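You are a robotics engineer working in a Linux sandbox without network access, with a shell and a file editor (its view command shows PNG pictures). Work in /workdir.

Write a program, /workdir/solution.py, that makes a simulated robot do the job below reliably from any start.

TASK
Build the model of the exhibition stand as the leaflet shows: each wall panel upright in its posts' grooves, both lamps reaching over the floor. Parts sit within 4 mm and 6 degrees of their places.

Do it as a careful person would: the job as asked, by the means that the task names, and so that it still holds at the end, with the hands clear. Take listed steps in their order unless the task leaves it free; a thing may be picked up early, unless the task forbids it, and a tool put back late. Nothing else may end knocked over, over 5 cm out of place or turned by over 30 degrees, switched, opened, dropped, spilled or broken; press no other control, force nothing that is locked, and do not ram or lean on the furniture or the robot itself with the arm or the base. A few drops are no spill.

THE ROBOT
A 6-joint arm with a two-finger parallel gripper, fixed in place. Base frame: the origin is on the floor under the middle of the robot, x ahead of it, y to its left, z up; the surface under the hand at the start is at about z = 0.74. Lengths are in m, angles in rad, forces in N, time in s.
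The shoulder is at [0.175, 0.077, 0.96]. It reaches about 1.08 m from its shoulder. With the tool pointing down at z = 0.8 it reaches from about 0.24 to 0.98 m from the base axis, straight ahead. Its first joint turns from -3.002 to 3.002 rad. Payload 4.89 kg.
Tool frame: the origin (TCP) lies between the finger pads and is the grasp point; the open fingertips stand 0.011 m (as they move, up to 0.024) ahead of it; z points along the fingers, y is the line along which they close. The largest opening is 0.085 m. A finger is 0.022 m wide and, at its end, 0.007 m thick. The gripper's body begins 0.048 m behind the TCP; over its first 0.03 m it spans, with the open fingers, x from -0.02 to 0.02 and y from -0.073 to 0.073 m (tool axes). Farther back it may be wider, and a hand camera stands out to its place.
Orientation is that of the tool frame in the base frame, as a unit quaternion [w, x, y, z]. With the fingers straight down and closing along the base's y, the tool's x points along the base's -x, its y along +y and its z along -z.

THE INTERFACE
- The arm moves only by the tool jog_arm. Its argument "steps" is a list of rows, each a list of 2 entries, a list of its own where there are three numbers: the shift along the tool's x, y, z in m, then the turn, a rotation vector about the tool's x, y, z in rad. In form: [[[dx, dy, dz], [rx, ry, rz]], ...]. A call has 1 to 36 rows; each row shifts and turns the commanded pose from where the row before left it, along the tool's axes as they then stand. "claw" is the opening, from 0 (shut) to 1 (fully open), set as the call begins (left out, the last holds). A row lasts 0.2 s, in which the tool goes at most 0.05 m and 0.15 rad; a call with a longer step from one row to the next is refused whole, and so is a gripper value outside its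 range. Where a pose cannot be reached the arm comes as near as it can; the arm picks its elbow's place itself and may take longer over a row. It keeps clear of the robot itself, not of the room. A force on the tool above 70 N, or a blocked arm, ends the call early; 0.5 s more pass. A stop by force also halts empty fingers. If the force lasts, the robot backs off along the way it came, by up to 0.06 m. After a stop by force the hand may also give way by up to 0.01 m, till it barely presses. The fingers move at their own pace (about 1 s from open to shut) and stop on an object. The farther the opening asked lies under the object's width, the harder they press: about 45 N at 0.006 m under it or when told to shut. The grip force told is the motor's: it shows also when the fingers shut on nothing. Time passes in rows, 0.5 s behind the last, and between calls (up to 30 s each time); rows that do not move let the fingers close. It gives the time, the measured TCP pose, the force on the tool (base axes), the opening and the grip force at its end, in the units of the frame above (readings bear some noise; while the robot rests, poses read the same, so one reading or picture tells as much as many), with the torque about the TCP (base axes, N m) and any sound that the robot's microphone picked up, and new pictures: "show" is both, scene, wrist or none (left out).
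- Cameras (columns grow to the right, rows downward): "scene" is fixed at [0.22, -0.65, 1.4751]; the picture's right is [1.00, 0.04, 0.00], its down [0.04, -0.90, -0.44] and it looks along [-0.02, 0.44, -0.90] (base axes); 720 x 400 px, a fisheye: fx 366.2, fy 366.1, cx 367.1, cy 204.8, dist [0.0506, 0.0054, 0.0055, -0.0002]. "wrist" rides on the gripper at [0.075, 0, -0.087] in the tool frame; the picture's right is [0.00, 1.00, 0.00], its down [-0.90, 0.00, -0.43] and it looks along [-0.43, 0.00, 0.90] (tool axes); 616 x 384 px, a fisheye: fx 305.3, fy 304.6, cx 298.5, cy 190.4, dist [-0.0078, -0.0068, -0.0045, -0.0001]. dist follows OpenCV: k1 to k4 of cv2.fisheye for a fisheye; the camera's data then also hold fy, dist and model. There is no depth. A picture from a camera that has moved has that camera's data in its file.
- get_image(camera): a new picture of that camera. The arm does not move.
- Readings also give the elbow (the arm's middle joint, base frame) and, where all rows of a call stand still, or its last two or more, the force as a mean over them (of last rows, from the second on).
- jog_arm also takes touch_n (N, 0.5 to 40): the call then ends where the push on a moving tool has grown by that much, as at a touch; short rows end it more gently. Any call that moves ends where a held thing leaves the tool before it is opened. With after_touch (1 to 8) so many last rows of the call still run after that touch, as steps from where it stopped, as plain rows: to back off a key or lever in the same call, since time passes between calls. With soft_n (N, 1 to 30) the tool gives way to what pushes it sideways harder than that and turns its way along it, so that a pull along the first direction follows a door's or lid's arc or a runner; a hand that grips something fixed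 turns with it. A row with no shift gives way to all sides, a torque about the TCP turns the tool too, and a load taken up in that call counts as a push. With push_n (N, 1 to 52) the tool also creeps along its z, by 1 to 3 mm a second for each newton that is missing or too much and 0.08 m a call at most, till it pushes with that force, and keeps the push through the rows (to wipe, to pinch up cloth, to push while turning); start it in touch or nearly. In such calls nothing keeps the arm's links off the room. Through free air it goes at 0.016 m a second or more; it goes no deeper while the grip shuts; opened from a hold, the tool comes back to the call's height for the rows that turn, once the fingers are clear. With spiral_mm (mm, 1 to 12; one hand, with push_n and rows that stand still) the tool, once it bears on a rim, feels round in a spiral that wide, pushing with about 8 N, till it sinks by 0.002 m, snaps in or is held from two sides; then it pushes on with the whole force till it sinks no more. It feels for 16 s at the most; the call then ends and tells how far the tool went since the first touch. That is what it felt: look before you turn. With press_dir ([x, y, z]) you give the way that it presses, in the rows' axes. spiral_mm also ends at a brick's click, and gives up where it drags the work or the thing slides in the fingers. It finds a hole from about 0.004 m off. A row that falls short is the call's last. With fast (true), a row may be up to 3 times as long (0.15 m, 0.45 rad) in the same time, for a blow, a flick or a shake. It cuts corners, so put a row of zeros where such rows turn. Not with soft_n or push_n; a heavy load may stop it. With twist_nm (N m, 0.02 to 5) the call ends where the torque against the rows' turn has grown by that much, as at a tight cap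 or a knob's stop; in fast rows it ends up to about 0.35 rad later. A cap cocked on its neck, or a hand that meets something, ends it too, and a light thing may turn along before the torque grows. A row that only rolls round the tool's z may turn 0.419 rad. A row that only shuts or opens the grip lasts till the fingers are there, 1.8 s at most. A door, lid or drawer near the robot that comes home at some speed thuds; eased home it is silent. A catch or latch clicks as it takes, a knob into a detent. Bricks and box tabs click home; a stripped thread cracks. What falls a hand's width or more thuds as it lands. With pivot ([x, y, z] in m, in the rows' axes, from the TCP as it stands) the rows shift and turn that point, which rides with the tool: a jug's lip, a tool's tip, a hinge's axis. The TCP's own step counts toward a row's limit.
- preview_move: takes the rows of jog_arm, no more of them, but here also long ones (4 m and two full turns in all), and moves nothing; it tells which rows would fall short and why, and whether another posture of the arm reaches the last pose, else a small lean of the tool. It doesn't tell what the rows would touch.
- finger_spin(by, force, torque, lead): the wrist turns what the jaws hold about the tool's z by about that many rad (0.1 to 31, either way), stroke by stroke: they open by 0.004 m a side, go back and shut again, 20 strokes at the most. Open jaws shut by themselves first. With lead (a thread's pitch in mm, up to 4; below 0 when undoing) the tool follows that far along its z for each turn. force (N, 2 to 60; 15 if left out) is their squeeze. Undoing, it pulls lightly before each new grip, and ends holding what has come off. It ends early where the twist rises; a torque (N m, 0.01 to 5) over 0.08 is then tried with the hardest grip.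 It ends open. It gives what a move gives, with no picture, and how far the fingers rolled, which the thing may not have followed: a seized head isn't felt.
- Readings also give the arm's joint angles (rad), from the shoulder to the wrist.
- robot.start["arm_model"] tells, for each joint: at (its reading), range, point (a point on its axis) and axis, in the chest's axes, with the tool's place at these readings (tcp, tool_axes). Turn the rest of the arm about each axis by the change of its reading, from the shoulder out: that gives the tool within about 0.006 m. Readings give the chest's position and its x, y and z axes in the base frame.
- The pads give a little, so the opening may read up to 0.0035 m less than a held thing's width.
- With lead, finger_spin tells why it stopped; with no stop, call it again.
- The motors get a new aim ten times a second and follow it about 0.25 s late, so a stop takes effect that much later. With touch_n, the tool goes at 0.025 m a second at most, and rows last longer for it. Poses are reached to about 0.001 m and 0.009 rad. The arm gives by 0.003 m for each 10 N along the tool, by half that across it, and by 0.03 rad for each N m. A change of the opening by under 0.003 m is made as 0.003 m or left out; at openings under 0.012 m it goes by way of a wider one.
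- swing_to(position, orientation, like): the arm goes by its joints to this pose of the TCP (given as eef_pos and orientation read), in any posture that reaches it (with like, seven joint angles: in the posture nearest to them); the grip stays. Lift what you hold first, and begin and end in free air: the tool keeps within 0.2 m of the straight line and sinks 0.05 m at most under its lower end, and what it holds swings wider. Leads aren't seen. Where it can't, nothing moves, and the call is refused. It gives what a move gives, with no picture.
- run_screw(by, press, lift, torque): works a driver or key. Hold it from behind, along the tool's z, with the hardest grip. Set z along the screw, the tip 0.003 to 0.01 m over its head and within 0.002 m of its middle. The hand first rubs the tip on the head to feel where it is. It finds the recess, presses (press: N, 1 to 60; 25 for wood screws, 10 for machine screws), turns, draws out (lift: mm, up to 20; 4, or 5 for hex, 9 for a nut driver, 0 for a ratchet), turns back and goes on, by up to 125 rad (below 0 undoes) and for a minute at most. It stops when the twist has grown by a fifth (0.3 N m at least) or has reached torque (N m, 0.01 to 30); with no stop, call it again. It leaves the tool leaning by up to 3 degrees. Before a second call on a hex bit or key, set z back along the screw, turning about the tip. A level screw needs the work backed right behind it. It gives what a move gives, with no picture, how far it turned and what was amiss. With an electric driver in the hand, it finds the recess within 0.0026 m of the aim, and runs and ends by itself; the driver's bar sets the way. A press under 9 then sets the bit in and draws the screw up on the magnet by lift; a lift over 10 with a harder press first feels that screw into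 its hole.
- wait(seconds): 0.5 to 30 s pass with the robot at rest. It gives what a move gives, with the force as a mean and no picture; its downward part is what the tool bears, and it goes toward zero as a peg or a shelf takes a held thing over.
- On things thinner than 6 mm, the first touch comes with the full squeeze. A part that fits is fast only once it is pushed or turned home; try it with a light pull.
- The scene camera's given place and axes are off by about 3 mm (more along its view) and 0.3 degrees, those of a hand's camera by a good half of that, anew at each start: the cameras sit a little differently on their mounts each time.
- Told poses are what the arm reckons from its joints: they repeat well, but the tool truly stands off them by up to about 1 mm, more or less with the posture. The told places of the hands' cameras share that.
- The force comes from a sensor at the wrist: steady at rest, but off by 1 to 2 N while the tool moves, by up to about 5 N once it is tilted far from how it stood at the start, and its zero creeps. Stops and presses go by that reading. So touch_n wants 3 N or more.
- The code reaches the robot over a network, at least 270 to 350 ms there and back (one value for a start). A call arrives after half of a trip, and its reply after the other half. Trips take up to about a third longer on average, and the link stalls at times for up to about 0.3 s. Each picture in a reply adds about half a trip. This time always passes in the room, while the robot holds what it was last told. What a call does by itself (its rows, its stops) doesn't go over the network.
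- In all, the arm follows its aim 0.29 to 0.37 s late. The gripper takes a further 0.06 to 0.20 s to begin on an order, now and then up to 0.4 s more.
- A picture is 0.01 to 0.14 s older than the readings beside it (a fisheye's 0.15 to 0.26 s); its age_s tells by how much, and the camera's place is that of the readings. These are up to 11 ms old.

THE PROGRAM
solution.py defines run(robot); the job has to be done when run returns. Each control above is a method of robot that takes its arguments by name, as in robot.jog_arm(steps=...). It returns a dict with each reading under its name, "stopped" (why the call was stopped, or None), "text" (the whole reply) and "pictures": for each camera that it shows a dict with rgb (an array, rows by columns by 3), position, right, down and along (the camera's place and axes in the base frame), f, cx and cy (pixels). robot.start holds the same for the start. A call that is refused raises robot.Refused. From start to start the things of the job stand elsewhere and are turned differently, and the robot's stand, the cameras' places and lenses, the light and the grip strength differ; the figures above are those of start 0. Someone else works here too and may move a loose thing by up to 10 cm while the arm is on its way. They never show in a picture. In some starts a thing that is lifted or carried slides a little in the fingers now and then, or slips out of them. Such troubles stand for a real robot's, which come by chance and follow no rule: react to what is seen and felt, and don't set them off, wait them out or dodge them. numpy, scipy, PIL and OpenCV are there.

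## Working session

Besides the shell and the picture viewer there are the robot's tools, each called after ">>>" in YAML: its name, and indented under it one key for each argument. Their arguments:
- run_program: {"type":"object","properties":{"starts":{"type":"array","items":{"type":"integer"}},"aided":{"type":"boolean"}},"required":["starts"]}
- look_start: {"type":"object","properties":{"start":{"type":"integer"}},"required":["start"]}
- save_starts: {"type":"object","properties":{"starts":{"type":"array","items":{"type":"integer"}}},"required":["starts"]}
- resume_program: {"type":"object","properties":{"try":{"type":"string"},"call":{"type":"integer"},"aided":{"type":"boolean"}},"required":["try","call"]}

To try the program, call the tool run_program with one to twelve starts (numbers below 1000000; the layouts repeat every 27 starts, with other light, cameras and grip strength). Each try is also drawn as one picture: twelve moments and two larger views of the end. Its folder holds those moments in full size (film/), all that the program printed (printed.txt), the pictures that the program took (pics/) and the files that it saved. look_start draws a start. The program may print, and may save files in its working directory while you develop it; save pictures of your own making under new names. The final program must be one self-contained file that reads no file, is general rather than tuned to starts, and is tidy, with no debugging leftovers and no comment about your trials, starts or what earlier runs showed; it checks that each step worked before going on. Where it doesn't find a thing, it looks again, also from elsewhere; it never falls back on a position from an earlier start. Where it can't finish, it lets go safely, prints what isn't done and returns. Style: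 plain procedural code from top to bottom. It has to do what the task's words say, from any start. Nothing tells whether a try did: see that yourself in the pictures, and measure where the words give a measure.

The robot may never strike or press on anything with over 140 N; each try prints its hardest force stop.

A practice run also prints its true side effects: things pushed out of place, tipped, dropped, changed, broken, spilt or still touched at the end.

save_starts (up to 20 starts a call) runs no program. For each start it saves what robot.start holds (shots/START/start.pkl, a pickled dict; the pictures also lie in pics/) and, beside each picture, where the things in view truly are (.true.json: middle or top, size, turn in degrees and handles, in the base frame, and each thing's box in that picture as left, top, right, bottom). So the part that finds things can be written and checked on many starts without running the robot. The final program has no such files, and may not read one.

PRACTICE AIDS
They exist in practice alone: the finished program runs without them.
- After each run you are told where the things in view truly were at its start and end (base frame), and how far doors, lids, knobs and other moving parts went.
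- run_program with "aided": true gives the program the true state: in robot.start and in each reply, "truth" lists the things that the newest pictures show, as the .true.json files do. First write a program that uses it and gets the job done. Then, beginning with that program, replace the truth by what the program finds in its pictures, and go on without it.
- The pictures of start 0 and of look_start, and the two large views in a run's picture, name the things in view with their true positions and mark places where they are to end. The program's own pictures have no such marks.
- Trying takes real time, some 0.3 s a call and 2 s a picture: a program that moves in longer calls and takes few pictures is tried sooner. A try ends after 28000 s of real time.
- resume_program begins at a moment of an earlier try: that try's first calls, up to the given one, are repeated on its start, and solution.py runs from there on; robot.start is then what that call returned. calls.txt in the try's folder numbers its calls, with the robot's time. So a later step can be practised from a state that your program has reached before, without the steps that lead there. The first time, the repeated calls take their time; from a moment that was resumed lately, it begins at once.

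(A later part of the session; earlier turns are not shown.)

```bash
cd /workdir/dev; wc -l src/*; cat dbg.py; cat ed.py; cat build.py; cat x_log.py
```

```text
  155 src/10_geometry.py
  151 src/20_parts.py
   37 src/30_camera.py
   97 src/40_fit.py
  156 src/45_search.py
   28 src/47_calibrate.py
  144 src/50_arm.py
  103 src/60_moves.py
   63 src/65_world.py
  108 src/70_routes.py
  230 src/75_survey.py
  113 src/80_grasps.py
  289 src/85_handle.py
  153 src/87_ahead.py
   72 src/90_run.py
 1899 total
import numpy as np, cv2, pickle, glob, sys
np.set_printoptions(suppress=True,linewidth=180,precision=4)
for f in sorted(glob.glob('/workdir/dev/src/*.py')): exec(compile(open(f).read(),f,'exec'))
def save(im,f='/workdir/dev/m.png'): cv2.imwrite(f,np.ascontiguousarray(im[:,:,::-1]))
def tile(ims,n):
    h=max(i.shape[0] for i in ims);w=max(i.shape[1] for i in ims)
    ims=[np.pad(i,((0,h-i.shape[0]),(0,w-i.shape[1]),(0,0))) for i in ims]
    while len(ims)%n: ims.append(np.zeros_like(ims[0]))
    return np.vstack([np.hstack(ims[i:i+n]) for i in range(0,len(ims),n)])
def surveys():
    for f in sorted(glob.glob('/workdir/runs/01[12]_*/survey.pkl')):
        V,th,arm,m=pickle.load(open(f,'rb'))
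        yield int(f.split('start')[1].split('/')[0]),V,{k:list(v.values()) for k,v in th.items()},arm,m
def TP(t): return flat_pose(t['centre'][0],t['centre'][1],t['foot_top_z'][0],t['yaw']*DEG)
def ortho(v,F,z,w=1.3,h=0.9,res=0.002,img=None):
    xs=np.arange(-w/2,w/2,res); ys=np.arange(h/2,-h/2,-res)
    P=np.stack([*np.meshgrid(xs,ys),np.zeros((len(ys),len(xs)))],-1); P=carry(F,P); P[...,2]=z
    return sample(v['rgb'] if img is None else img,project(v,P))
def over(v,items,size=440,zoom=None,at=None,others=(),gam=0.7):
    """items: list of (shape,T); crop round the first"""
    ps=[project(v,carry(T,visible_edges(v,f,T,others)[:,0])) for f,T in items]
    p=ps[0]
    if len(p)==0 and at is None: return np.zeros((size,size,3),np.uint8)
    if at is not None: mid=project(v,carry(items[0][1],np.array(at)*MM)); z=zoom
    else: mid=(p.min(0)+p.max(0))/2; z=zoom or size/((p.max(0)-p.min(0)).max()+12)
    M=np.array([[z,0,size/2-z*mid[0]],[0,z,size/2-z*mid[1]]])
    im=cv2.warpAffine(v['rgb'],M,(size,size),flags=cv2.INTER_CUBIC)
    im=(255*(im/255)**gam).astype(np.uint8)
    for k,p in enumerate(ps):
        for q in p@M[:,:2].T+M[:,2]: cv2.circle(im,(int(round(q[0])),int(round(q[1]))),1 if z>2.5 else 0,[(255,0,0),(0,255,0),(0,0,255)][k%3],-1)
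    return im
def oldview(f,opening=0.085):
    r=pickle.load(open(f'/workdir/runs/{f}.pkl','rb')); c=r['pictures']['wrist']
    st=pickle.load(open('/workdir/shots/0/start.pkl','rb')); T0=pose(st['eef_pos'],Rotation.from_matrix(np.transpose(st['arm_model']['tool_axes'])).as_matrix())
    told=inverse(T0)@camera_pose(st['pictures']['wrist']); x=np.load('/workdir/dev/cal0.npy')
    C=camera_pose(c)
    return dict(rgb=c['rgb'],tool=C@inverse(told),eye=C@pose(x[4:7])@turn(x[7:10]),opening=opening,focal=np.array([c['f'],c['fy']]),centre=np.array([c['cx'],c['cy']]),lens=np.r_[c['dist'][::-1],1.0])
def show(T): return f"{(T[:3,3]*1000).round(2)} yaw {yaw_of(T)/DEG:.2f} tilt {(T[:2,2]/DEG).round(2)}"
KIND={'model floor':'floor','grooved post':'post','white wall panel':'white panel','orange wall panel':'orange panel','teal wall panel':'teal panel','purple wall panel':'purple panel','model counter':'counter','model plinth':'plinth','model tower':'tower','model table':'table','fascia beam':'beam','model lamp':'lamp'}
def truths(th):
    out=[]
    for k,ts in th.items():
        for t in ts:
            T=TP(t)
            if k=='model lamp': T=T@pose((0,.0148,0))
            if 'panel' in k: T=T@pose((0,0,.06))@turn(X*0.035*0)@pose((0,0,-.06))
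            out.append((KIND[k],T))
    return out
def rv(run,n):
    f=glob.glob(f'/workdir/runs/{run}*/v/{n:04d}.pkl')[0]; v=pickle.load(open(f,'rb')); v['rgb']=cv2.imdecode(v['png'],1); return v
def items(v,held_first=True):
    it=[(k,v['tool']@v['hold']) for k,T,h in v['things'] if h]+[(k,T) for k,T,h in v['things'] if not h]
    return it
def overall(v,z=2,it=None,crop=None,gam=0.8,step=1):
    it=items(v) if it is None else it
    im=cv2.resize(v['rgb'],None,fx=z,fy=z,interpolation=cv2.INTER_CUBIC); im=(255*(im/255)**gam).astype(np.uint8)
    for i,(k,T) in enumerate(it):
        e=visible_edges(v,SHAPES[k],T,[(SHAPES[a]['solids'],U) for a,U in it if U is not T])
        for q in ((project(v,carry(T,e[::step,0]))+0.5)*z-0.5): cv2.circle(im,(int(round(q[0])),int(round(q[1]))),1 if z>2 else 0,(255,0,0) if i==0 else (0,0,255),-1)
    if crop: im=im[crop[1]*z:crop[3]*z,crop[0]*z:crop[2]*z]
    return im
def tw(T): return f"{(T[:3,3]*1000).round(2)} {(turn_vector(T)/DEG).round(2)}"
def scat(x,y,size=260,lim=None,grid=1.0):
    x,y=np.asarray(x),np.asarray(y); lim=lim or max(np.abs(x).max(),np.abs(y).max(),0.5)*1.05
    im=np.full((size,size,3),255,np.uint8); f=lambda a,b:(int((a/lim+1)*size/2),int((1-b/lim)*size/2))
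    for g in np.arange(-int(lim/grid),int(lim/grid)+1)*grid:
        c=(120,120,120) if abs(g)<1e-9 else (220,220,220); cv2.line(im,f(g,-lim),f(g,lim),c); cv2.line(im,f(-lim,g),f(lim,g),c)
    for i,(a,b) in enumerate(zip(x,y)): cv2.circle(im,f(a,b),2,(int(255*i/len(x)),0,255-int(255*i/len(x))),-1)
    cv2.rectangle(im,(0,0),(size-1,size-1),(0,0,0)); return im
def closeups(pat):
    for f in sorted(glob.glob(f'/workdir/runs/{pat}/v/*.pkl')):
        v=pickle.load(open(f,'rb'))
        if any(h for k,T,h in v['things']) or v['opening']>0.083: continue
        best=None
        for k,T,h in v['things']:
            if k in PARTS:
                p=carry(inverse(T),carry(v['tool'],Z*0.06)); F=SHAPES[k]
                d=np.linalg.norm(p-np.clip(p,F['low'],F['high']))
                if best is None or d<best[0]: best=(d,k,T)
        if best and best[0]<0.012:
            v['rgb']=cv2.imdecode(v['png'],1); v['name']=f.split('/')[-3]+':'+f[-8:-4]
            yield v,best[1],best[2],[(SHAPES[k]['solids'],T) for k,T,h in v['things'] if T is not best[2]]
def face_tones(v,form,T,others):
    faces,colours=form['faces'][:1500],form['colours'][:1500]
    points,normals=carry(T,faces[:,0]),faces[:,1]@T[:3,:3].T
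    kinds=np.char.add(colours.astype(str),np.where(normals[:,2]>0.4,' top',' side'))
    sight,pixels=points-v['eye'][:3,3],project(v,points)
    shown=in_picture(v,pixels)&((unit(sight)*normals).sum(1)<-0.25)
    shown&=first_hits(v,unit(sight),[(form['solids'],T),*others])>np.linalg.norm(sight,axis=1)
    t=tones(sample(v['rgb'],pixels)*v['gain'])
    return {k:(int((shown&(kinds==k)).sum()),np.median(t[shown&(kinds==k)],0)-tones(np.multiply(PALETTE[k.split()[0]],1 if k.endswith('top') else SHADE))) for k in sorted(set(kinds[shown]))}
def load_job(run,n=None):
    f=sorted(glob.glob(f'/workdir/runs/{run}*/c/*.pkl'))[0] if n is None else glob.glob(f'/workdir/runs/{run}*/c/{n:04d}.pkl')[0]
    d=pickle.load(open(f,'rb')); job=SimpleNamespace(**d); job.things=[Thing(*t) for t in d['things']]; job.floor=job.things[d['floor']]; return job
def survey_job(run):
    """the job as after the calibration, with the bench views"""
    import os
    cache=f'/workdir/dev/cache/{run}.pkl'
    if not os.path.exists(cache):
        fs=sorted(glob.glob(f'/workdir/runs/{run}*/v/*.pkl')); V=[]
        cs=sorted(glob.glob(f'/workdir/runs/{run}*/c/*.pkl'))
        for f in fs:
            v=pickle.load(open(f,'rb'))
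            if not v['things']: continue
            if len(v['things'])>1: things=v['things']; break
            V.append(v)
        for v in V: v['rgb']=cv2.imdecode(v['png'],1)
        floor,_=calibrate(V,V[-1]['things'][0][1])
        if cs: job=load_job(run); things=[(t.kind,t.pose) for t in job.things]; arm=job.arm
        else: things=[t[:2] for t in things]; arm=load_job('022_start218').arm
        for v in V: v.pop('slopes',0); v.pop('rgb')
        os.makedirs('/workdir/dev/cache',exist_ok=True); pickle.dump((V[:8],floor,things,arm),open(cache,'wb'))
    V,floor,things,arm=pickle.load(open(cache,'rb'))
    for v in V: v['rgb']=cv2.imdecode(v['png'],1)
    job=SimpleNamespace(arm=arm,level=floor[2,3],held=None,floor=Thing('floor',floor),true=[Thing(*t) for t in things],chance=np.random.default_rng(0))
    job.things=[job.floor]; set_floor(job,floor); job.gain=np.median([bench_gain(v['rgb']) for v in V],axis=0)
    for v in V: v['gain']=job.gain
    return job,V
RUNS=[r.split('/')[-1] for r in sorted(glob.glob('/workdir/runs/019_*')+glob.glob('/workdir/runs/020_*')+glob.glob('/workdir/runs/022_*'))]
import re
def sub(f,a,b):
    f='/workdir/dev/'+f; s=open(f).read(); assert s.count(a)==1,(f,a,s.count(a)); open(f,'w').write(s.replace(a,b))
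def cut(f,name,new):
    f='/workdir/dev/'+f; s=open(f).read(); m=re.search(r'^def '+name+r'\(.*?(?=^\n\n(def |# ---|@|class |[A-Z_]+ =)|\Z)',s,re.S|re.M); assert m,name
    open(f,'w').write(s[:m.start()]+new.lstrip('\n')+s[m.end():] if new else s[:m.start()]+s[m.end()+2:])
#!/usr/bin/env python3
"""build.py [extra.py ...]: concatenates src/*.py (and dev extras) into solution.py"""
import glob,sys
parts=sorted(glob.glob('/workdir/dev/src/*.py'))+sys.argv[1:]
open('/workdir/solution.py','w').write(''.join(open(f).read() for f in parts))


# ======== dev logging
import pickle, time, os
np.set_printoptions(suppress=True, linewidth=220, precision=2)
DEV = SimpleNamespace(job=None, n=0, calls=0, t0=time.time(), fits=[], quiet=0, resume=None, stop=None)
def show(T): return f"{(T[:3,3]*1000).round(1)} yaw {yaw_of(T)/DEG:.1f} tilt {(T[:2,2]/DEG).round(1)}"
def tw(T): return f"{(T[:3,3]*1000).round(2)} {(turn_vector(T)/DEG).round(2)}"
def P(*a): print(f"[{DEV.calls}]", *a, file=open('log.txt', 'a'))
class Counting:
    def __init__(s, r): s._r = r
    def __getattr__(s, k):
        v = getattr(s._r, k)
        if k in ('jog_arm', 'preview_move', 'wait', 'get_image'):
            def f(**kw):
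                DEV.calls += 1
                r = v(**kw)
                if k == 'jog_arm':
                    print(DEV.calls, len(kw['steps']), {a: b for a, b in kw.items() if a != 'steps'}, r['eef_pos'], r['contact_force'], r['ft_torque'], r['grip_width'], (r['stopped'] or '')[:60], file=open('jogs.txt', 'a'))
                if k == 'jog_arm' and r['stopped'] and 'as much as was asked' not in r['stopped']: P('   STOPPED', r['stopped'], r['contact_force'], r['grip_width'])
                if k == 'jog_arm':
                    for l in r['text'].split('\n'):
                        if 'sound' in l or 'heard' in l or 'thud' in l: P('   SOUND', l)
                return r
            return f
        return v
def wrap(name, after=None, before=None):
    f = globals()[name]
    def g(*a, **k):
        b = before(*a, **k) if before else None
        try: r = f(*a, **k)
        except Trouble as e:
            if name in ('do_next', 'survey', 'way_to', 'withdraw'): P('  TROUBLE in', name, e)
            raise
        if after: after(r, b, *a, **k)
        return r
    globals()[name] = g
def dump_view(v, job):
    d = {k: x for k, x in v.items() if k not in ('slopes', 'tones', 'rgb', 'truth')}
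    d['png'] = cv2.imencode('.png', v['rgb'])[1]
    d['things'] = [(t.kind, t.pose.copy(), t is job.held) for t in job.things]; d['hold'] = getattr(job, 'hold', None); d['calls'] = DEV.calls
    d['truth'] = job.reply.get('truth'); d['reply'] = {k: x for k, x in job.reply.items() if k not in ('pictures', 'truth')}; d['cam'] = camera_pose(job.reply['pictures']['wrist'])
    os.makedirs('v', exist_ok=True); pickle.dump(d, open(f'v/{DEV.calls:04d}.pkl', 'wb'))
wrap('snap', lambda r, b, job, *a, **k: dump_view(r, job))
wrap('best_in', lambda r, b, job, views, kind, *a, **k: P('  best', kind, round(r[0], 2), show(r[1]) if r[1] is not None else ''))
wrap('calibrate', lambda r, b, *a: P('  calibrate', len(a[0]), show(r[0]), tw(r[1])))
def checkpoint(job):
    if job.held: return
    d = {k: v for k, v in vars(job).items() if k not in ('robot', 'reply', 'grasp')}
    d['things'] = [(t.kind, t.pose, t.seat, t.doubtful) for t in job.things]; d['floor'] = job.things.index(job.floor)
    os.makedirs('c', exist_ok=True); pickle.dump(d, open(f'c/{DEV.calls:04d}.pkl', 'wb'))
def restore(robot, f):
    d = pickle.load(open(f, 'rb')); job = SimpleNamespace(**d); job.robot = robot
    job.things = [Thing(*t) for t in d['things']]; job.floor = job.things[d['floor']]; job.reply = robot.start
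    DEV.calls = int(f[-8:-4]); return job
def _next(job):
    checkpoint(job); P('=====', [k for k, _ in open_tasks(job)][:1], 'held', job.held and job.held.kind, 'doubt', [t.kind for t in job.things if t.doubtful], round(time.time() - DEV.t0), 's')
    if DEV.stop and DEV.stop(job): raise SystemExit
wrap('do_next', None, _next)
wrap('take', lambda r, b, job, plan: P('  took', round(job.width * 1e3, 1), tw(job.grasp.tool @ job.hold)), lambda job, r: P('  plan', r.part.kind, round(float(r.cost), 1), tw(r.grasp.tool), round(r.grasp.opening, 3)))
wrap('way_to'); wrap('survey'); wrap('withdraw')
wrap('set_down', None, lambda job, goal: P('  SET_DOWN', job.held.kind, show(goal)))
wrap('draw_floor', lambda r, b, job, shift: P('  drawn', tw(job.floor.pose @ inverse(b)), show(job.floor.pose)), lambda job, shift: (P('  DRAW', shift * 1e3, show(job.floor.pose)), job.floor.pose)[1])
wrap('confirm', lambda r, b, job, thing, views, *a: P('  confirm', thing.kind, len(views), round(r[0], 2), tw(inverse(thing.pose) @ r[1])))
wrap('measure_hold', lambda r, b, job, view, *a: P('  hold', np.round(r, 2), tw(job.hold @ inverse(b))), lambda job, view, *a: job.hold)
wrap('measure_floor', lambda r, b, job, view, place: P('  floor', r, round(DEV.agree, 2), tw(inverse(b) @ job.floor.pose @ place)), lambda job, view, place: job.floor.pose @ place)
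wrap('measure_seat', lambda r, b, job, view, kind, place: place[2, 3] > 0.027 and P('  seat', tw(inverse(job.floor.pose @ place) @ r)))
wrap('steer', lambda r, b, job, wanted: P('  steer', DEV.calls - b, tw(inverse(wanted) @ job.tool @ job.hold)), lambda *a: DEV.calls)
wrap('poke', lambda r, b, job, goal, depth: P('  POKE', job.held.kind, r, tw(inverse(goal) @ job.tool @ job.hold), job.reply['contact_force']))
def _fit(r, b, *a, **k): DEV.agree = r[1]
wrap('fit', _fit)
_run = run
def run(robot):
    robot = Counting(robot)
    if DEV.resume:
        job = restore(robot, DEV.resume); globals()['begin'] = lambda r: job; globals()['survey'] = lambda j: None
    try: _run(robot)
    except SystemExit: pass
    P('END', round(time.time() - DEV.t0))
```

```bash
cd /workdir/dev; cat src/10_geometry* src/20_parts* src/30_camera*
```

```text
"""Builds the model of the exhibition stand in the order of its leaflet.

Every part is found in pictures of the wrist camera by fitting its shape to the
edges and colours there.  Grasps and ways are planned on a model of the arm.
A held part is measured again over its place, felt into it, let go only once it
is seated, and then looked at.  Lengths are in metres unless a name says mm.
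"""
import copy
import functools
import itertools
from dataclasses import dataclass
from types import SimpleNamespace

import cv2
import numpy as np
from scipy.ndimage import binary_fill_holes
from scipy.spatial import ConvexHull
from scipy.spatial.transform import Rotation

MM = 0.001
DEG = np.pi / 180
X, Y, Z = np.eye(3)


# ---------------------------------------------------------------- poses

def unit(v):
    return np.asarray(v, float) / np.linalg.norm(v, axis=-1, keepdims=True)


def pose(place=(0, 0, 0), axes=np.eye(3)):
    T = np.eye(4)
    T[:3, :3], T[:3, 3] = axes, place
    return T


def turn(vector):
    return pose(axes=cv2.Rodrigues(np.array(vector, float))[0])


def turn_vector(T):
    return Rotation.from_matrix(T[:3, :3]).as_rotvec()


def inverse(T):
    return pose(-T[:3, :3].T @ T[:3, 3], T[:3, :3].T)


def carry(T, points):
    return np.asarray(points) @ T[:3, :3].T + T[:3, 3]


def moved(T, shift):
    return pose(shift) @ T


def turned_about(point, vector):
    return pose(point) @ turn(vector) @ pose(-np.asarray(point, float))


def flat_pose(x, y, z, yaw):
    return pose((x, y, z)) @ turn(Z * yaw)


def yaw_of(T):
    return np.arctan2(T[1, 0], T[0, 0])


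def between(A, B, share):
    axes = A[:3, :3] @ turn(share * turn_vector(inverse(A) @ B))[:3, :3]
    return pose(A[:3, 3] + share * (B[:3, 3] - A[:3, 3]), axes)


def apart(A, B):
    """Distance and angle between two poses."""
    return np.linalg.norm(A[:3, 3] - B[:3, 3]), np.linalg.norm(turn_vector(inverse(A) @ B))


# ---------------------------------------------------------------- shapes

def solid(corners_mm, colour):
    """A convex solid: its corners, the planes of its faces and its edges."""
    corners = np.array(corners_mm, float) * MM
    hull = ConvexHull(corners)
    planes, face = np.unique(hull.equations.round(6) + 0.0, axis=0, return_inverse=True)
    edges = []
    for a, (triangle, others) in enumerate(zip(hull.simplices, hull.neighbors)):
        for k, b in enumerate(others):
            if face[a] < face[b]:
                edges.append((*np.delete(triangle, k), face[a], face[b]))
    return {"corners": corners, "planes": planes, "edges": edges, "colour": colour,
            "triangles": list(zip(hull.simplices, face))}


def box(xs, ys, zs, colour=None):
    return solid(list(itertools.product(xs, ys, zs)), colour)


def block(width, depth, zs, colour=None, at=(0, 0)):
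    return box((at[0] - width / 2, at[0] + width / 2), (at[1] - depth / 2, at[1] + depth / 2), zs, colour)


def ring(diameter, z, at=(0, 0), count=20):
    angles = np.arange(count) * 2 * np.pi / count
    return [(at[0] + diameter / 2 * np.cos(a), at[1] + diameter / 2 * np.sin(a), z) for a in angles]


def disc(diameter, zs, colour, at=(0, 0)):
    return solid(ring(diameter, zs[0], at) + ring(diameter, zs[1], at), colour)


def shape(solids, spacing=2.0 * MM, least=2, hints=()):
    """Solids with points along their edges and on their faces, to compare with pictures.
    Hints are further groups of solids that show in slanted views, by their tops or by their sides."""
    edge_rows, face_rows, colours = [], [], []
    chance = np.random.default_rng(0)
    for body in solids:
        corners, planes = body["corners"], body["planes"]
        for i, j, a, b in body["edges"]:
            length = np.linalg.norm(corners[j] - corners[i])
            count = int(np.clip(length / spacing, least, 14 + length / (6 * spacing))) if length > 0.3 * MM else 0
            for share in (np.arange(count) + 1) / (count + 1):
                edge_rows.append([corners[i] + share * (corners[j] - corners[i]),
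                                  (corners[j] - corners[i]) / length, planes[a, :3], planes[b, :3]])
        for triangle, face in body["triangles"]:
            a, b, c = corners[triangle]
            area = np.linalg.norm(np.cross(b - a, c - a)) / 2
            for mix in chance.dirichlet((1, 1, 1), chance.poisson(area / (1.5 * spacing) ** 2)):
                face_rows.append([mix @ corners[triangle], planes[face, :3]])
                colours.append(body["colour"])
    edges, faces = np.array(edge_rows), np.array(face_rows)
    bare = ~inside(solids, faces[:, 0] + 0.01 * MM * faces[:, 1]) & np.not_equal(colours, None)
    order = chance.permutation(np.flatnonzero(bare))
    corners = np.vstack([body["corners"] for body in solids])
    return {"solids": solids, "edges": edges, "faces": faces[order], "colours": np.array(colours)[order],
            "low": corners.min(0), "high": corners.max(0), "corners": corners, "hints": [(solids, True), *hints]}


def inside(solids, points):
    return np.any([(points @ body["planes"][:, :3].T + body["planes"][:, 3] < 0).all(1) for body in solids], axis=0)


def distances_to(solids, eye, directions, skin=0.1 * MM):
    """How far each ray from the eye goes until it meets one of the solids."""
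    nearest = np.full(len(directions), np.inf)
    for body in solids:
        offset = body["corners"].mean(0) - eye
        radius = np.linalg.norm(body["corners"] - eye - offset, axis=1).max()
        aimed = np.flatnonzero((directions @ offset) ** 2 > offset @ offset - radius ** 2)
        height = body["planes"] @ np.r_[eye, 1] + skin
        slope = directions[aimed] @ body["planes"][:, :3].T + 1e-12
        enter = np.where(slope < 0, -height / slope, 0).max(1)
        leave = np.where(slope > 0, -height / slope, np.inf).min(1)
        nearest[aimed] = np.minimum(nearest[aimed], np.where((enter < leave) & (leave > 0), enter, np.inf))
    return nearest


# ---------------------------------------------------------------- the kit
# Shapes are in mm, with the origin in the middle of the underside.

POST_HOLES = [(-138, 92), (-46, 92), (46, 92), (138, 92), (-138, -92), (138, -92)]
POST_RACK_HOLES = [(x, y) for y in (-50, 0, 50) for x in (-25, 25)]
PANEL_RACK_SLOTS = [-90, -30, 30, 90]
FLOOR_TOP = 28


def floor_solids():
    skin = (FLOOR_TOP - 0.04, FLOOR_TOP)
    mark = (FLOOR_TOP, FLOOR_TOP + 0.04)
    pockets = [block(22.6, 22.6, mark, "board", (-90, 35)), block(28.6, 28.6, mark, "board", (85, 35)),
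               disc(28.4, mark, "board", (-45, -35)), block(60.6, 25.6, mark, "board", (70, -45))]
    holes = [block(16, 16, mark, "hole", at) for at in POST_HOLES]
    return [block(320, 230, (0, skin[0])), block(320, 230, skin, "slate")] + pockets + holes


def post_solids():
    levels = ((0, 7.4, 2.5), (4, 7.7, 2.2), (150, 7.7, 2.2), (154, 7.4, 2.5))
    bars = [solid([(sx * x, sy * y, z) for z, outer, inner in levels
                   for x in (inner, outer) for y in (inner, outer)], "metal")
            for sx in (-1, 1) for sy in (-1, 1)]
    return bars + [block(7.2, 7.2, (0, 154), "metal")]


def post_rack_solids(filled):
    posts = [block(15.4, 15.4, (30, 158), "metal", at) for at in POST_RACK_HOLES if filled]
    return [block(90, 140, (0, 30), "board")] + posts


def panel_shape(width, colour):
    return shape([block(width, 3, (0, 120), colour)], least=6)


def panel_rack_solids():
    slots = [block(84, 4, (22, 22.04), None, (0, y)) for y in PANEL_RACK_SLOTS]
    return [block(200, 220, (0, 22), "board")] + slots


def racked_panel_hints():
    return [([block(83, 9, (22, 100), colour, (0, y)) for y in PANEL_RACK_SLOTS], False)
            for colour in ("jade", "orange", "purple")]


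def table_solids():
    return [disc(28.2, (0, 7.3), "white"), disc(7.7, (7.3, 50), "white"), disc(34, (50, 58), "cork")]


def lamp_solids():
    return [block(22.3, 22.3, (0, 22), "black"),
            box((-1.5, 1.5), (-32, -11.15), (18.5, 21), "metal"),
            solid(ring(11.8, 8.5, (0, -35), 12) + ring(6.8, 20.5, (0, -35), 12), "black")]


def beam_solids():
    caps = [block(22.3, 22.3, (0, 22), "teal", (x, 0)) for x in (-138, 138)]
    return caps + [block(253.7, 9.8, (0, 22), "teal")]


def leaflet_solids():
    sheet = [(x, y + back, z) for x in (-210.5, 210.5) for y, z in ((0, 4), (150, 265)) for back in (0, 1)]
    return [solid(sheet, "paper"), box((-210, 210), (1, 191), (0, 3.5))]


SHAPES = {
    "floor": shape(floor_solids(), 4 * MM),
    "leaflet": shape(leaflet_solids(), 6 * MM),
    "post rack": shape(post_rack_solids(False), 4 * MM),
    "filled post rack": shape(post_rack_solids(True), 4 * MM),
    "panel rack": shape(panel_rack_solids(), 4 * MM, hints=racked_panel_hints()),
    "table": shape(table_solids(), hints=[(table_solids()[:1], True)]),
    "tower": shape([block(27.6, 27.6, (0, 70.5), "yellow"), block(27.6, 27.6, (70.5, 76), "black")]),
    "plinth": shape([block(21.7, 21.7, (0, 48), "white"), disc(20, (48, 51), "black")]),
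    "counter": shape([block(59.6, 24.4, (0, 50), "green"), block(64.4, 28.2, (50, 53), "white")]),
    "post": shape(post_solids()),
    "teal panel": panel_shape(83, "jade"),
    "white panel": panel_shape(83, "white"),
    "orange panel": panel_shape(83, "orange"),
    "purple panel": panel_shape(175, "purple"),
    "lamp": shape(lamp_solids(), 1.5 * MM),
    "beam": shape(beam_solids()),
}


def handling(widths, grips, depth, turns, end=0):
    return SimpleNamespace(widths=widths, grips=grips, depth=depth * MM, turns=turns, end=end * MM)


# A part's widths across its y and its x, where the jaws can take it so; its grips, each as the x and z
# of the point to hold and how far the fingertips pass it; how deep it goes in; in how many turns it fits;
# and for a long part, how far along its x the camera has to stand to see its end.
PANEL_GRIPS = [(0, 104, 22), (0, 86, 22), (-15, 90, 22), (15, 90, 22)]
PARTS = {
    "table": handling((34, 34), [(0, 54, 18), (0, 54, 9)], 6, 12),
    "tower": handling((27.6, 27.6), [(0, 64, 20), (0, 68, 8), (0, 55, 5)], 6, 4),
    "plinth": handling((21.7, 21.7), [(0, 38, 18), (0, 42, 8), (0, 33, 2)], 6, 4),
    "counter": handling((28.2, 64.4), [(0, 51, 16), (0, 51, 9), (0, 47, 4)], 6, 2),
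    "post": handling((15.4, 15.4), [(0, 142, 21), (0, 130, 21), (0, 116, 21), (0, 103, 14), (0, 90, 9), (0, 90, 0)], 22, 4),
    "teal panel": handling((3, None), PANEL_GRIPS, 132, 2, 50),
    "white panel": handling((3, None), PANEL_GRIPS, 132, 2, 50),
    "orange panel": handling((3, None), PANEL_GRIPS, 132, 2, 50),
    "purple panel": handling((3, None), [(x, z, 22) for z in (104, 88) for x in (-35, 35, 0, -62, 62)], 132, 2, 96),
    "lamp": handling((22.3, 22.3), [(0, 14, 9), (0, 17, 7), (0, 11, 2), (-12.5, 12, 4), (12.5, 12, 4)], 11, 1),
    "beam": handling((9.8, None), [(x, z, 9) for z in (13, 17) for x in (-60, 60, 0)], 11, 2, 127),
}


def middle_of(form):
    return (form["low"] + form["high"]) / 2


def rests_of(kind):
    """The ways in which a part can rest on a level: upright, on one of its sides, or upside down if that shows."""
    corners, rests = SHAPES[kind]["corners"], [np.eye(4)]
    planes = ConvexHull(corners).equations
    middle = np.r_[0, 0, corners[:, 2].max() / 2]
    for way in (Y, X, -X)[:{1: 3, 2: 2}.get(PARTS[kind].turns, 1)] + (Z,) * int(np.ptp(corners) < 0.12):
        down = planes[np.argmin(planes[:, :3] @ way / (planes @ np.r_[middle, 1])), :3]
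        T = turn(unit(np.cross(Z, down) + 1e-6 * X) * np.arccos(-down[2])) @ pose(-middle)
        rests.append(moved(T, -Z * carry(T, corners)[:, 2].min()))
    return rests


def leans_of(kind):
    """The ways in which a part can lie with one end on an edge as high as the floor."""
    leans = []
    for rest in rests_of(kind):
        spans = np.ptp(carry(rest, SHAPES[kind]["corners"]), axis=0)
        if spans[:2].max() > max(0.07, spans[2]):
            slope = (Y, X)[spans[:2].argmax()] * np.arcsin(FLOOR_TOP * MM / spans[:2].max())
            leans += [moved(turn(way * slope) @ rest, Z * FLOOR_TOP * MM / 2) for way in (1, -1)]
    return leans


def seat(x, y, z, yaw=0):
    return flat_pose(x * MM, y * MM, z * MM, yaw * DEG)


# The leaflet's steps, with the parts' seats in the floor's frame.
STEPS = [
    [("table", seat(-45, -35, 22)), ("tower", seat(85, 35, 22)),
     ("plinth", seat(-90, 35, 22)), ("counter", seat(70, -45, 22))],
    [("post", seat(x, y, 6)) for x, y in POST_HOLES],
    [("teal panel", seat(-92, 92, 28)), ("white panel", seat(0, 92, 28)), ("orange panel", seat(92, 92, 28))],
    [("purple panel", seat(-138, 0, 28, 90))],
    [("lamp", seat(-46, 92, 149)), ("lamp", seat(46, 92, 149))],
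    [("beam", seat(0, -92, 149))],
]


# ---------------------------------------------------------------- the camera

def camera_pose(picture):
    axes = np.array([picture["right"], picture["down"], picture["along"]]).T
    return pose(picture["position"], Rotation.from_matrix(axes).as_matrix())


def to_pixels(view, local):
    """Fisheye projection of points given in the camera's axes."""
    off_axis = np.hypot(local[..., 0], local[..., 1]) + 1e-12
    angle = np.minimum(np.arctan2(off_axis, local[..., 2]), 1.45)
    bent = angle * np.polyval(view["lens"], angle * angle)
    return view["centre"] + view["focal"] * local[..., :2] * (bent / off_axis)[..., None]


def project(view, points):
    return to_pixels(view, carry(inverse(view["eye"]), points))


def rays(view, pixels):
    flat = (np.asarray(pixels, float) - view["centre"]) / view["focal"]
    bent = np.linalg.norm(flat, axis=-1) + 1e-12
    angle = bent
    for _ in range(6):
        angle = bent / np.polyval(view["lens"], np.minimum(angle, 1.45) ** 2)
    local = np.concatenate([flat * (np.sin(angle) / bent)[..., None], np.cos(angle)[..., None]], axis=-1)
    return local @ view["eye"][:3, :3].T


def sample(image, pixels, how=cv2.INTER_LINEAR):
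    """The image's values at an array of pixels; zero outside the image."""
    flat = np.reshape(pixels, (-1, 2)).astype(np.float32)
    padded = np.resize(flat, (len(flat) // 512 + 1, 512, 2))
    values = cv2.remap(image, padded, None, how).reshape(-1, *image.shape[2:])
    return values[:len(flat)].reshape(*np.shape(pixels)[:-1], *image.shape[2:])
```

```bash
cd /workdir/dev; cat src/40_fit* src/45_search*
```

```text
# ---------------------------------------------------------------- fitting shapes to edges

def slopes(view):
    """The picture's colour gradients along its columns and rows."""
    if "slopes" not in view:
        smooth = cv2.GaussianBlur(view["rgb"].astype(np.float32), (0, 0), 0.7)
        view["slopes"] = [cv2.Sobel(smooth, -1, dx, 1 - dx, scale=1 / 8) for dx in (1, 0)]
    return view["slopes"]


def in_picture(view, pixels, border=6):
    size = np.array(view["rgb"].shape[1::-1])
    off_axis = np.linalg.norm((pixels - view["centre"]) / view["focal"], axis=-1)
    return ((pixels > border) & (pixels < size - 1 - border)).all(-1) & (off_axis < 0.98)


def first_hits(view, directions, others):
    """Distances along rays from the camera to the fingers or to other things, given as (solids, pose)."""
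    nearest = np.full(len(directions), np.inf)
    for solids, T in [(finger_solids(view["opening"]), view["tool"]), *others]:
        eye = carry(inverse(T), view["eye"][:3, 3])
        nearest = np.minimum(nearest, distances_to(solids, eye, directions @ T[:3, :3]))
    return nearest


def visible_edges(view, form, T, others):
    """The rows of the shape's edges that this view should show."""
    edges = form["edges"]
    sight = carry(inverse(T), view["eye"][:3, 3]) - edges[:, 0]
    facing = np.einsum("nk,njk->nj", unit(sight), edges[:, 2:]) > 0
    rounded = (edges[:, 2] * edges[:, 3]).sum(1) > 0.8
    across = np.abs((unit(sight) * edges[:, 1]).sum(1)) < 0.985
    edges = edges[np.where(rounded, facing[:, 0] ^ facing[:, 1], facing.any(1)) & across]
    edges = edges[in_picture(view, project(view, carry(T, edges[:, 0])))]
    sight = carry(T, edges[:, 0]) - view["eye"][:3, 3]
    hits = first_hits(view, unit(sight), [(form["solids"], T), *others])
    return edges[hits > np.linalg.norm(sight, axis=1)]


def edge_offsets(view, edges, T, reach):
    """For edge points: their places, how many pixels a shift moves them across the edge,
    how many pixels off the picture's edge lies, and how strong that is."""
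    points, tangents = carry(T, edges[:, 0]), edges[:, 1] @ T[:3, :3].T
    outward = unit(np.cross(points - view["eye"][:3, 3], tangents))
    pixels, ahead, aside = project(view, np.array([points, points + 1e-5 * tangents, points + 1e-5 * outward]))
    normals = unit(ahead - pixels)[:, ::-1] * (1, -1)
    leverage = outward * (((aside - pixels) * normals).sum(1) / 1e-5)[:, None]
    steps = np.arange(-reach - 0.5, reach + 0.6, 0.5)
    probes = pixels[:, None] + steps[:, None] * normals[:, None]
    slope = sum(sample(image, probes, cv2.INTER_CUBIC) * normals[:, None, k, None]
                for k, image in enumerate(slopes(view)))
    strength = np.linalg.norm(slope, axis=2)
    before, here, after = strength[:, :-2], strength[:, 1:-1], strength[:, 2:]
    merit = np.where((here >= before) & (here > after), np.sqrt(here), 0) * np.exp(-(steps[1:-1] / reach) ** 2)
    best = np.arange(len(edges)), merit.argmax(1)
    bend = np.minimum(before[best] - 2 * here[best] + after[best], -1e-6)
    offsets = steps[1:-1][best[1]] + np.clip(0.25 * (before[best] - after[best]) / bend, -0.25, 0.25)
    return points, leverage, offsets, np.where(merit[best] > 0, here[best], 0)


def twist_rows(points, leverage, frame):
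    """How the offsets change with a small shift and turn in this frame."""
    return np.c_[leverage @ frame[:3, :3], np.cross(points - frame[:3, 3], leverage) @ frame[:3, :3]]


def twisted(frame, twist):
    return frame @ pose(twist[:3]) @ turn(twist[3:]) @ inverse(frame)


def robust_step(rows, offsets, strength, spread, so_far, reach):
    """A least squares step that heeds the prior spread and disregards stray edges."""
    trust = np.clip((strength - 2) / 6, 0, 1) / 0.6 ** 2
    step = np.zeros(len(spread))
    for scale in np.geomspace(reach / 2, max(reach / 6, 0.35), 6):
        weights = trust / (1 + ((offsets - rows @ step) / scale) ** 2) ** 1.5
        normal = rows.T @ (rows * weights[:, None]) + np.diag(spread ** -2.0)
        step = np.linalg.solve(normal, rows.T @ (weights * offsets) - so_far / spread ** 2)
    return step, np.linalg.inv(normal)


def fit(views, form, T, spread, others=(), frame=None, reaches=(4, 2.5, 1.5)):
    """Moves a shape onto its edges in the views.  The spread tells how far it may shift (mm) and turn
    (degrees) in the frame.  Gives the pose, the share of its edges that agree, and their number."""
    frame = pose(T[:3, 3]) if frame is None else frame
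    spread = np.multiply(spread, [MM] * 3 + [DEG] * 3) + 1e-6
    twist, first = np.zeros(6), T
    for reach in reaches:
        found = [edge_offsets(view, visible_edges(view, form, T, others), T, reach) for view in views]
        points, leverage, offsets, strength = map(np.concatenate, zip(*found))
        rows = twist_rows(points, leverage, moved(frame, frame[:3, :3] @ twist[:3]))
        step, _ = robust_step(rows, offsets, strength, spread, twist, reach)
        twist += step
        T = twisted(frame, twist) @ first
    agree = (np.abs(offsets - rows @ step) < 0.7) & (strength > 4)
    return T, agree.sum() / (len(agree) + 5), agree.sum()


# ---------------------------------------------------------------- searching by colour

# How each material looks from above, and how much darker it is on a side.
PALETTE = {"slate": (115, 123, 130), "board": (152, 129, 95), "black": (82, 84, 83), "metal": (232, 232, 225),
           "white": (240, 241, 238), "cork": (200, 170, 129), "yellow": (225, 192, 66), "green": (76, 130, 121),
           "teal": (82, 157, 151), "jade": (78, 146, 138), "orange": (215, 130, 68), "purple": (125, 98, 165),
           "paper": (165, 165, 155), "hole": (52, 46, 38)}
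SHADE = np.array([0.6, 0.565, 0.49])
BENCH = (193, 179, 144)
GOOD = 0.5


def tones(rgb):
    """Brightness and two hues, as logarithms."""
    red, green, blue = np.moveaxis(np.log(np.asarray(rgb, np.float32) + 15), -1, 0)
    return np.stack([(red + green + blue) / 3, red - green, blue - green], axis=-1)


def bench_gain(rgb):
    """The gains that give the bench, which is the largest bright area, its usual colour."""
    pixels = rgb.reshape(-1, 3).astype(float)
    low, high = np.percentile(pixels.sum(1), (75, 95))
    return BENCH / np.median(pixels[(pixels.sum(1) >= low) & (pixels.sum(1) <= high)] + 1e-6, axis=0)


def likeness(view, colour, from_above):
    """A picture of how well each pixel matches a material, from 0 to 1."""
    if "tones" not in view:
        view["tones"] = tones(cv2.GaussianBlur(view["rgb"], (0, 0), 0.6) * view["gain"])
    wanted = tones(np.minimum(np.multiply(PALETTE[colour], 1 if from_above else SHADE), 255 * view["gain"]))
    leeway = 0.04 + 0.2 * np.abs(wanted - tones(BENCH))
    leeway[0] = 0.2 if from_above and colour != "metal" else 0.33
    return np.exp(-0.5 * (((view["tones"] - wanted) / leeway) ** 2).sum(-1)).astype(np.float32)


def colour_match(views, form, T, others):
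    """How well the visible faces have their colours, each material counting alike.  Metal mirrors on its sides."""
    faces, colours = form["faces"][:400], form["colours"][:400]
    points, normals = carry(T, faces[:, 0]), faces[:, 1] @ T[:3, :3].T
    kinds = np.char.add(colours.astype(str), np.where(normals[:, 2] > 0.4, " top", " side"))
    scores = {kind: [] for kind in kinds}
    for view in views:
        sight, pixels = points - view["eye"][:3, 3], project(view, points)
        shown = in_picture(view, pixels) & ((unit(sight) * normals).sum(1) < -0.25)
        shown &= first_hits(view, unit(sight), [(form["solids"], T), *others]) > np.linalg.norm(sight, axis=1)
        patch = {"rgb": sample(view["rgb"], pixels)[None], "gain": view["gain"]}
        patch["tones"] = tones(patch["rgb"] * view["gain"])
        for kind in set(kinds[shown]) - {"metal side"}:
            match = likeness(patch, kind.split()[0], kind.endswith("top"))[0]
            scores[kind] += match[shown & (kinds == kind)].tolist()
    weights = np.sqrt([len(values) for values in scores.values()])
    return weights @ [np.mean(values or 0) for values in scores.values()] / (weights.sum() + 1)


def depth_map(view, others):
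    """Distances to the fingers and to known things, for every second pixel."""
    rows, columns = view["rgb"].shape[:2]
    pixels = np.stack(np.meshgrid(np.arange(0, columns, 2), np.arange(0, rows, 2)), axis=-1)
    depth = first_hits(view, rays(view, pixels).reshape(-1, 3), others).reshape(pixels.shape[:2])
    depth[~in_picture(view, pixels)] = 0
    return cv2.erode(np.minimum(depth, 9).astype(np.float32), np.ones((2, 2)))


def colour_layer(views, depths, grid, colour, from_above):
    """How well the views agree that a material lies at each point of a grid."""
    total, count = 0, 0.6
    for view, depth in zip(views, depths):
        pixels = project(view, grid)
        distance = np.linalg.norm(grid - view["eye"][:3, 3], axis=-1)
        weight = (sample(depth, pixels / 2, cv2.INTER_NEAREST) > distance - 4 * MM) * np.minimum(0.45 / distance, 1.5)
        total, count = total + weight * sample(likeness(view, colour, from_above), pixels), count + weight
    return (total / count).astype(np.float32)


def square_grid(centre, cell, cells):
    ticks = np.arange(-cells, cells + 1) * cell
    return np.stack(np.meshgrid(centre[0] + ticks, centre[1] + ticks, centre[2]), axis=-1)[:, :, 0]


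def stencils(solids, rest, cell, cells):
    """Solids from straight above: for each material and height, a filter that answers to its outline."""
    eye = carry(inverse(rest), Z * 100)
    directions = unit(carry(inverse(rest), square_grid((0, 0, 0), cell / 2, 2 * cells).reshape(-1, 3)) - eye)
    heights = np.array([100 - distances_to([body], eye, directions, 0) for body in solids])
    colours = np.array([body["colour"] or "" for body in solids])[heights.argmax(0)]
    heights = heights.max(0)
    levels = np.round((heights.max() - heights) / max(heights.max() / 6, 4 * MM))
    covered = (heights > -1) & (colours != "")
    for colour, level in sorted(set(zip(colours[covered], levels[covered]))):
        mask = covered & (colours == colour) & (levels == level)
        whole, part = (cv2.pyrDown(m.reshape(4 * cells + 1, -1).astype(np.float32))
                       for m in (covered & (colours == colour) & (np.abs(levels - level) < 1.5), mask))
        outline = (whole - 0.85 * cv2.GaussianBlur(whole, (0, 0), 2.5)) * np.clip(
            cv2.GaussianBlur(part, (0, 0), 2.5) / (cv2.GaussianBlur(whole, (0, 0), 2.5) + 1e-4), 0, 1)
        yield colour, heights[mask].mean(), outline / (outline[outline > 0].sum() + 1) ** 0.6


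def likely_poses(views, depths, form, rest, centre, radius, count):
    """Places and turns, within a square round the centre, where the shape's upper faces match the views."""
    corners = carry(rest, form["corners"])
    cell = np.clip(np.ptp(corners, axis=0)[:2].min() / 9, 2.5 * MM, 6 * MM)
    reach = np.linalg.norm(corners[:, :2], axis=1).max()
    rim, inner = int(reach / cell) + 6, int(radius / cell)
    layers = [(colour_layer(views, depths, square_grid(centre + Z * height, cell, inner + rim), colour, top), stencil)
              for solids, top in form["hints"] for colour, height, stencil in stencils(solids, rest, cell, rim)]
    best, best_yaw = np.full((2, 2 * inner + 1, 2 * inner + 1), -9, np.float32)
    for yaw in np.linspace(0, 360, int(3 * reach / cell) + 8, endpoint=False):
        spin = cv2.getRotationMatrix2D((rim, rim), -yaw, 1)
        score = sum(cv2.matchTemplate(layer, cv2.warpAffine(stencil, spin, stencil.shape), cv2.TM_CCORR)
                    for layer, stencil in layers)
        best_yaw[score > best] = yaw * DEG
        best = np.maximum(best, score)
    rows, columns = np.nonzero((best == cv2.dilate(best, np.ones((7, 7)))) & (best > 0.25 * best.max()))
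    order = np.argsort(-best[rows, columns])[:count]
    return [flat_pose(centre[0] + (x - inner) * cell, centre[1] + (y - inner) * cell, centre[2], best_yaw[y, x]) @ rest
            for y, x in zip(rows[order], columns[order])]


def overlaps(form, T, others):
    middles = [body["corners"].mean(0) for body in form["solids"]]
    return any(inside(solids, carry(inverse(U) @ T, middles)).any() for solids, U in others)


def judge(views, form, T, spread, others):
    """Fits a shape and rates the outcome by its edges and colours.  Its room must not be taken already."""
    T, agreement, _ = fit(views, form, T, spread, others, pose(carry(T, middle_of(form))), (6, 4, 2.5, 1.5))
    return 0 if overlaps(form, T, others) else agreement * np.sqrt(colour_match(views, form, T, others)), T


def best_of(rated):
    return max(rated, key=lambda pair: pair[0], default=(0, None))


def search(views, form, rest, centre, radius, others, quarters):
    """The rating and the pose of the best match for a shape that rests on the level of the centre.
    Guesses are tried in their quarter turns till one is good; a weak best is fitted again from all round it."""
    def best_turned(T, shift=(0, 0, 0)):
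        middle = carry(T, middle_of(form))
        return best_of(judge(views, form, moved(turned_about(middle, Z * k * np.pi / 2) @ T, shift), spread, others)
                       for k in quarters)

    spread = (8, 8, 1, 0.1, 0.1, 20) if np.allclose(rest, np.eye(4)) else (8, 8, 4, 4, 4, 20)
    depths = [depth_map(view, others) for view in views]
    guesses = [T for T in likely_poses(views, depths, form, rest, centre, radius, 40) if not overlaps(form, T, others)]
    guesses[2:] = sorted(guesses[2:], key=lambda T: -colour_match(views, form, T, others))
    best = best_of(map(best_turned, guesses[:2]))
    for guess in guesses[2:2 + 24 // len(quarters)]:
        if best[0] < GOOD:
            best = best_of([best, best_turned(guess)])
    step = np.clip(np.linalg.norm(form["high"] - form["low"]) / 25, 3 * MM, 10 * MM)
    for way in (X, -X, Y, -Y, X + Y, -X - Y, X - Y, Y - X):
        if 0 < best[0] < GOOD:
            best = best_of([best, best_turned(best[1], step * way)])
    return best
```

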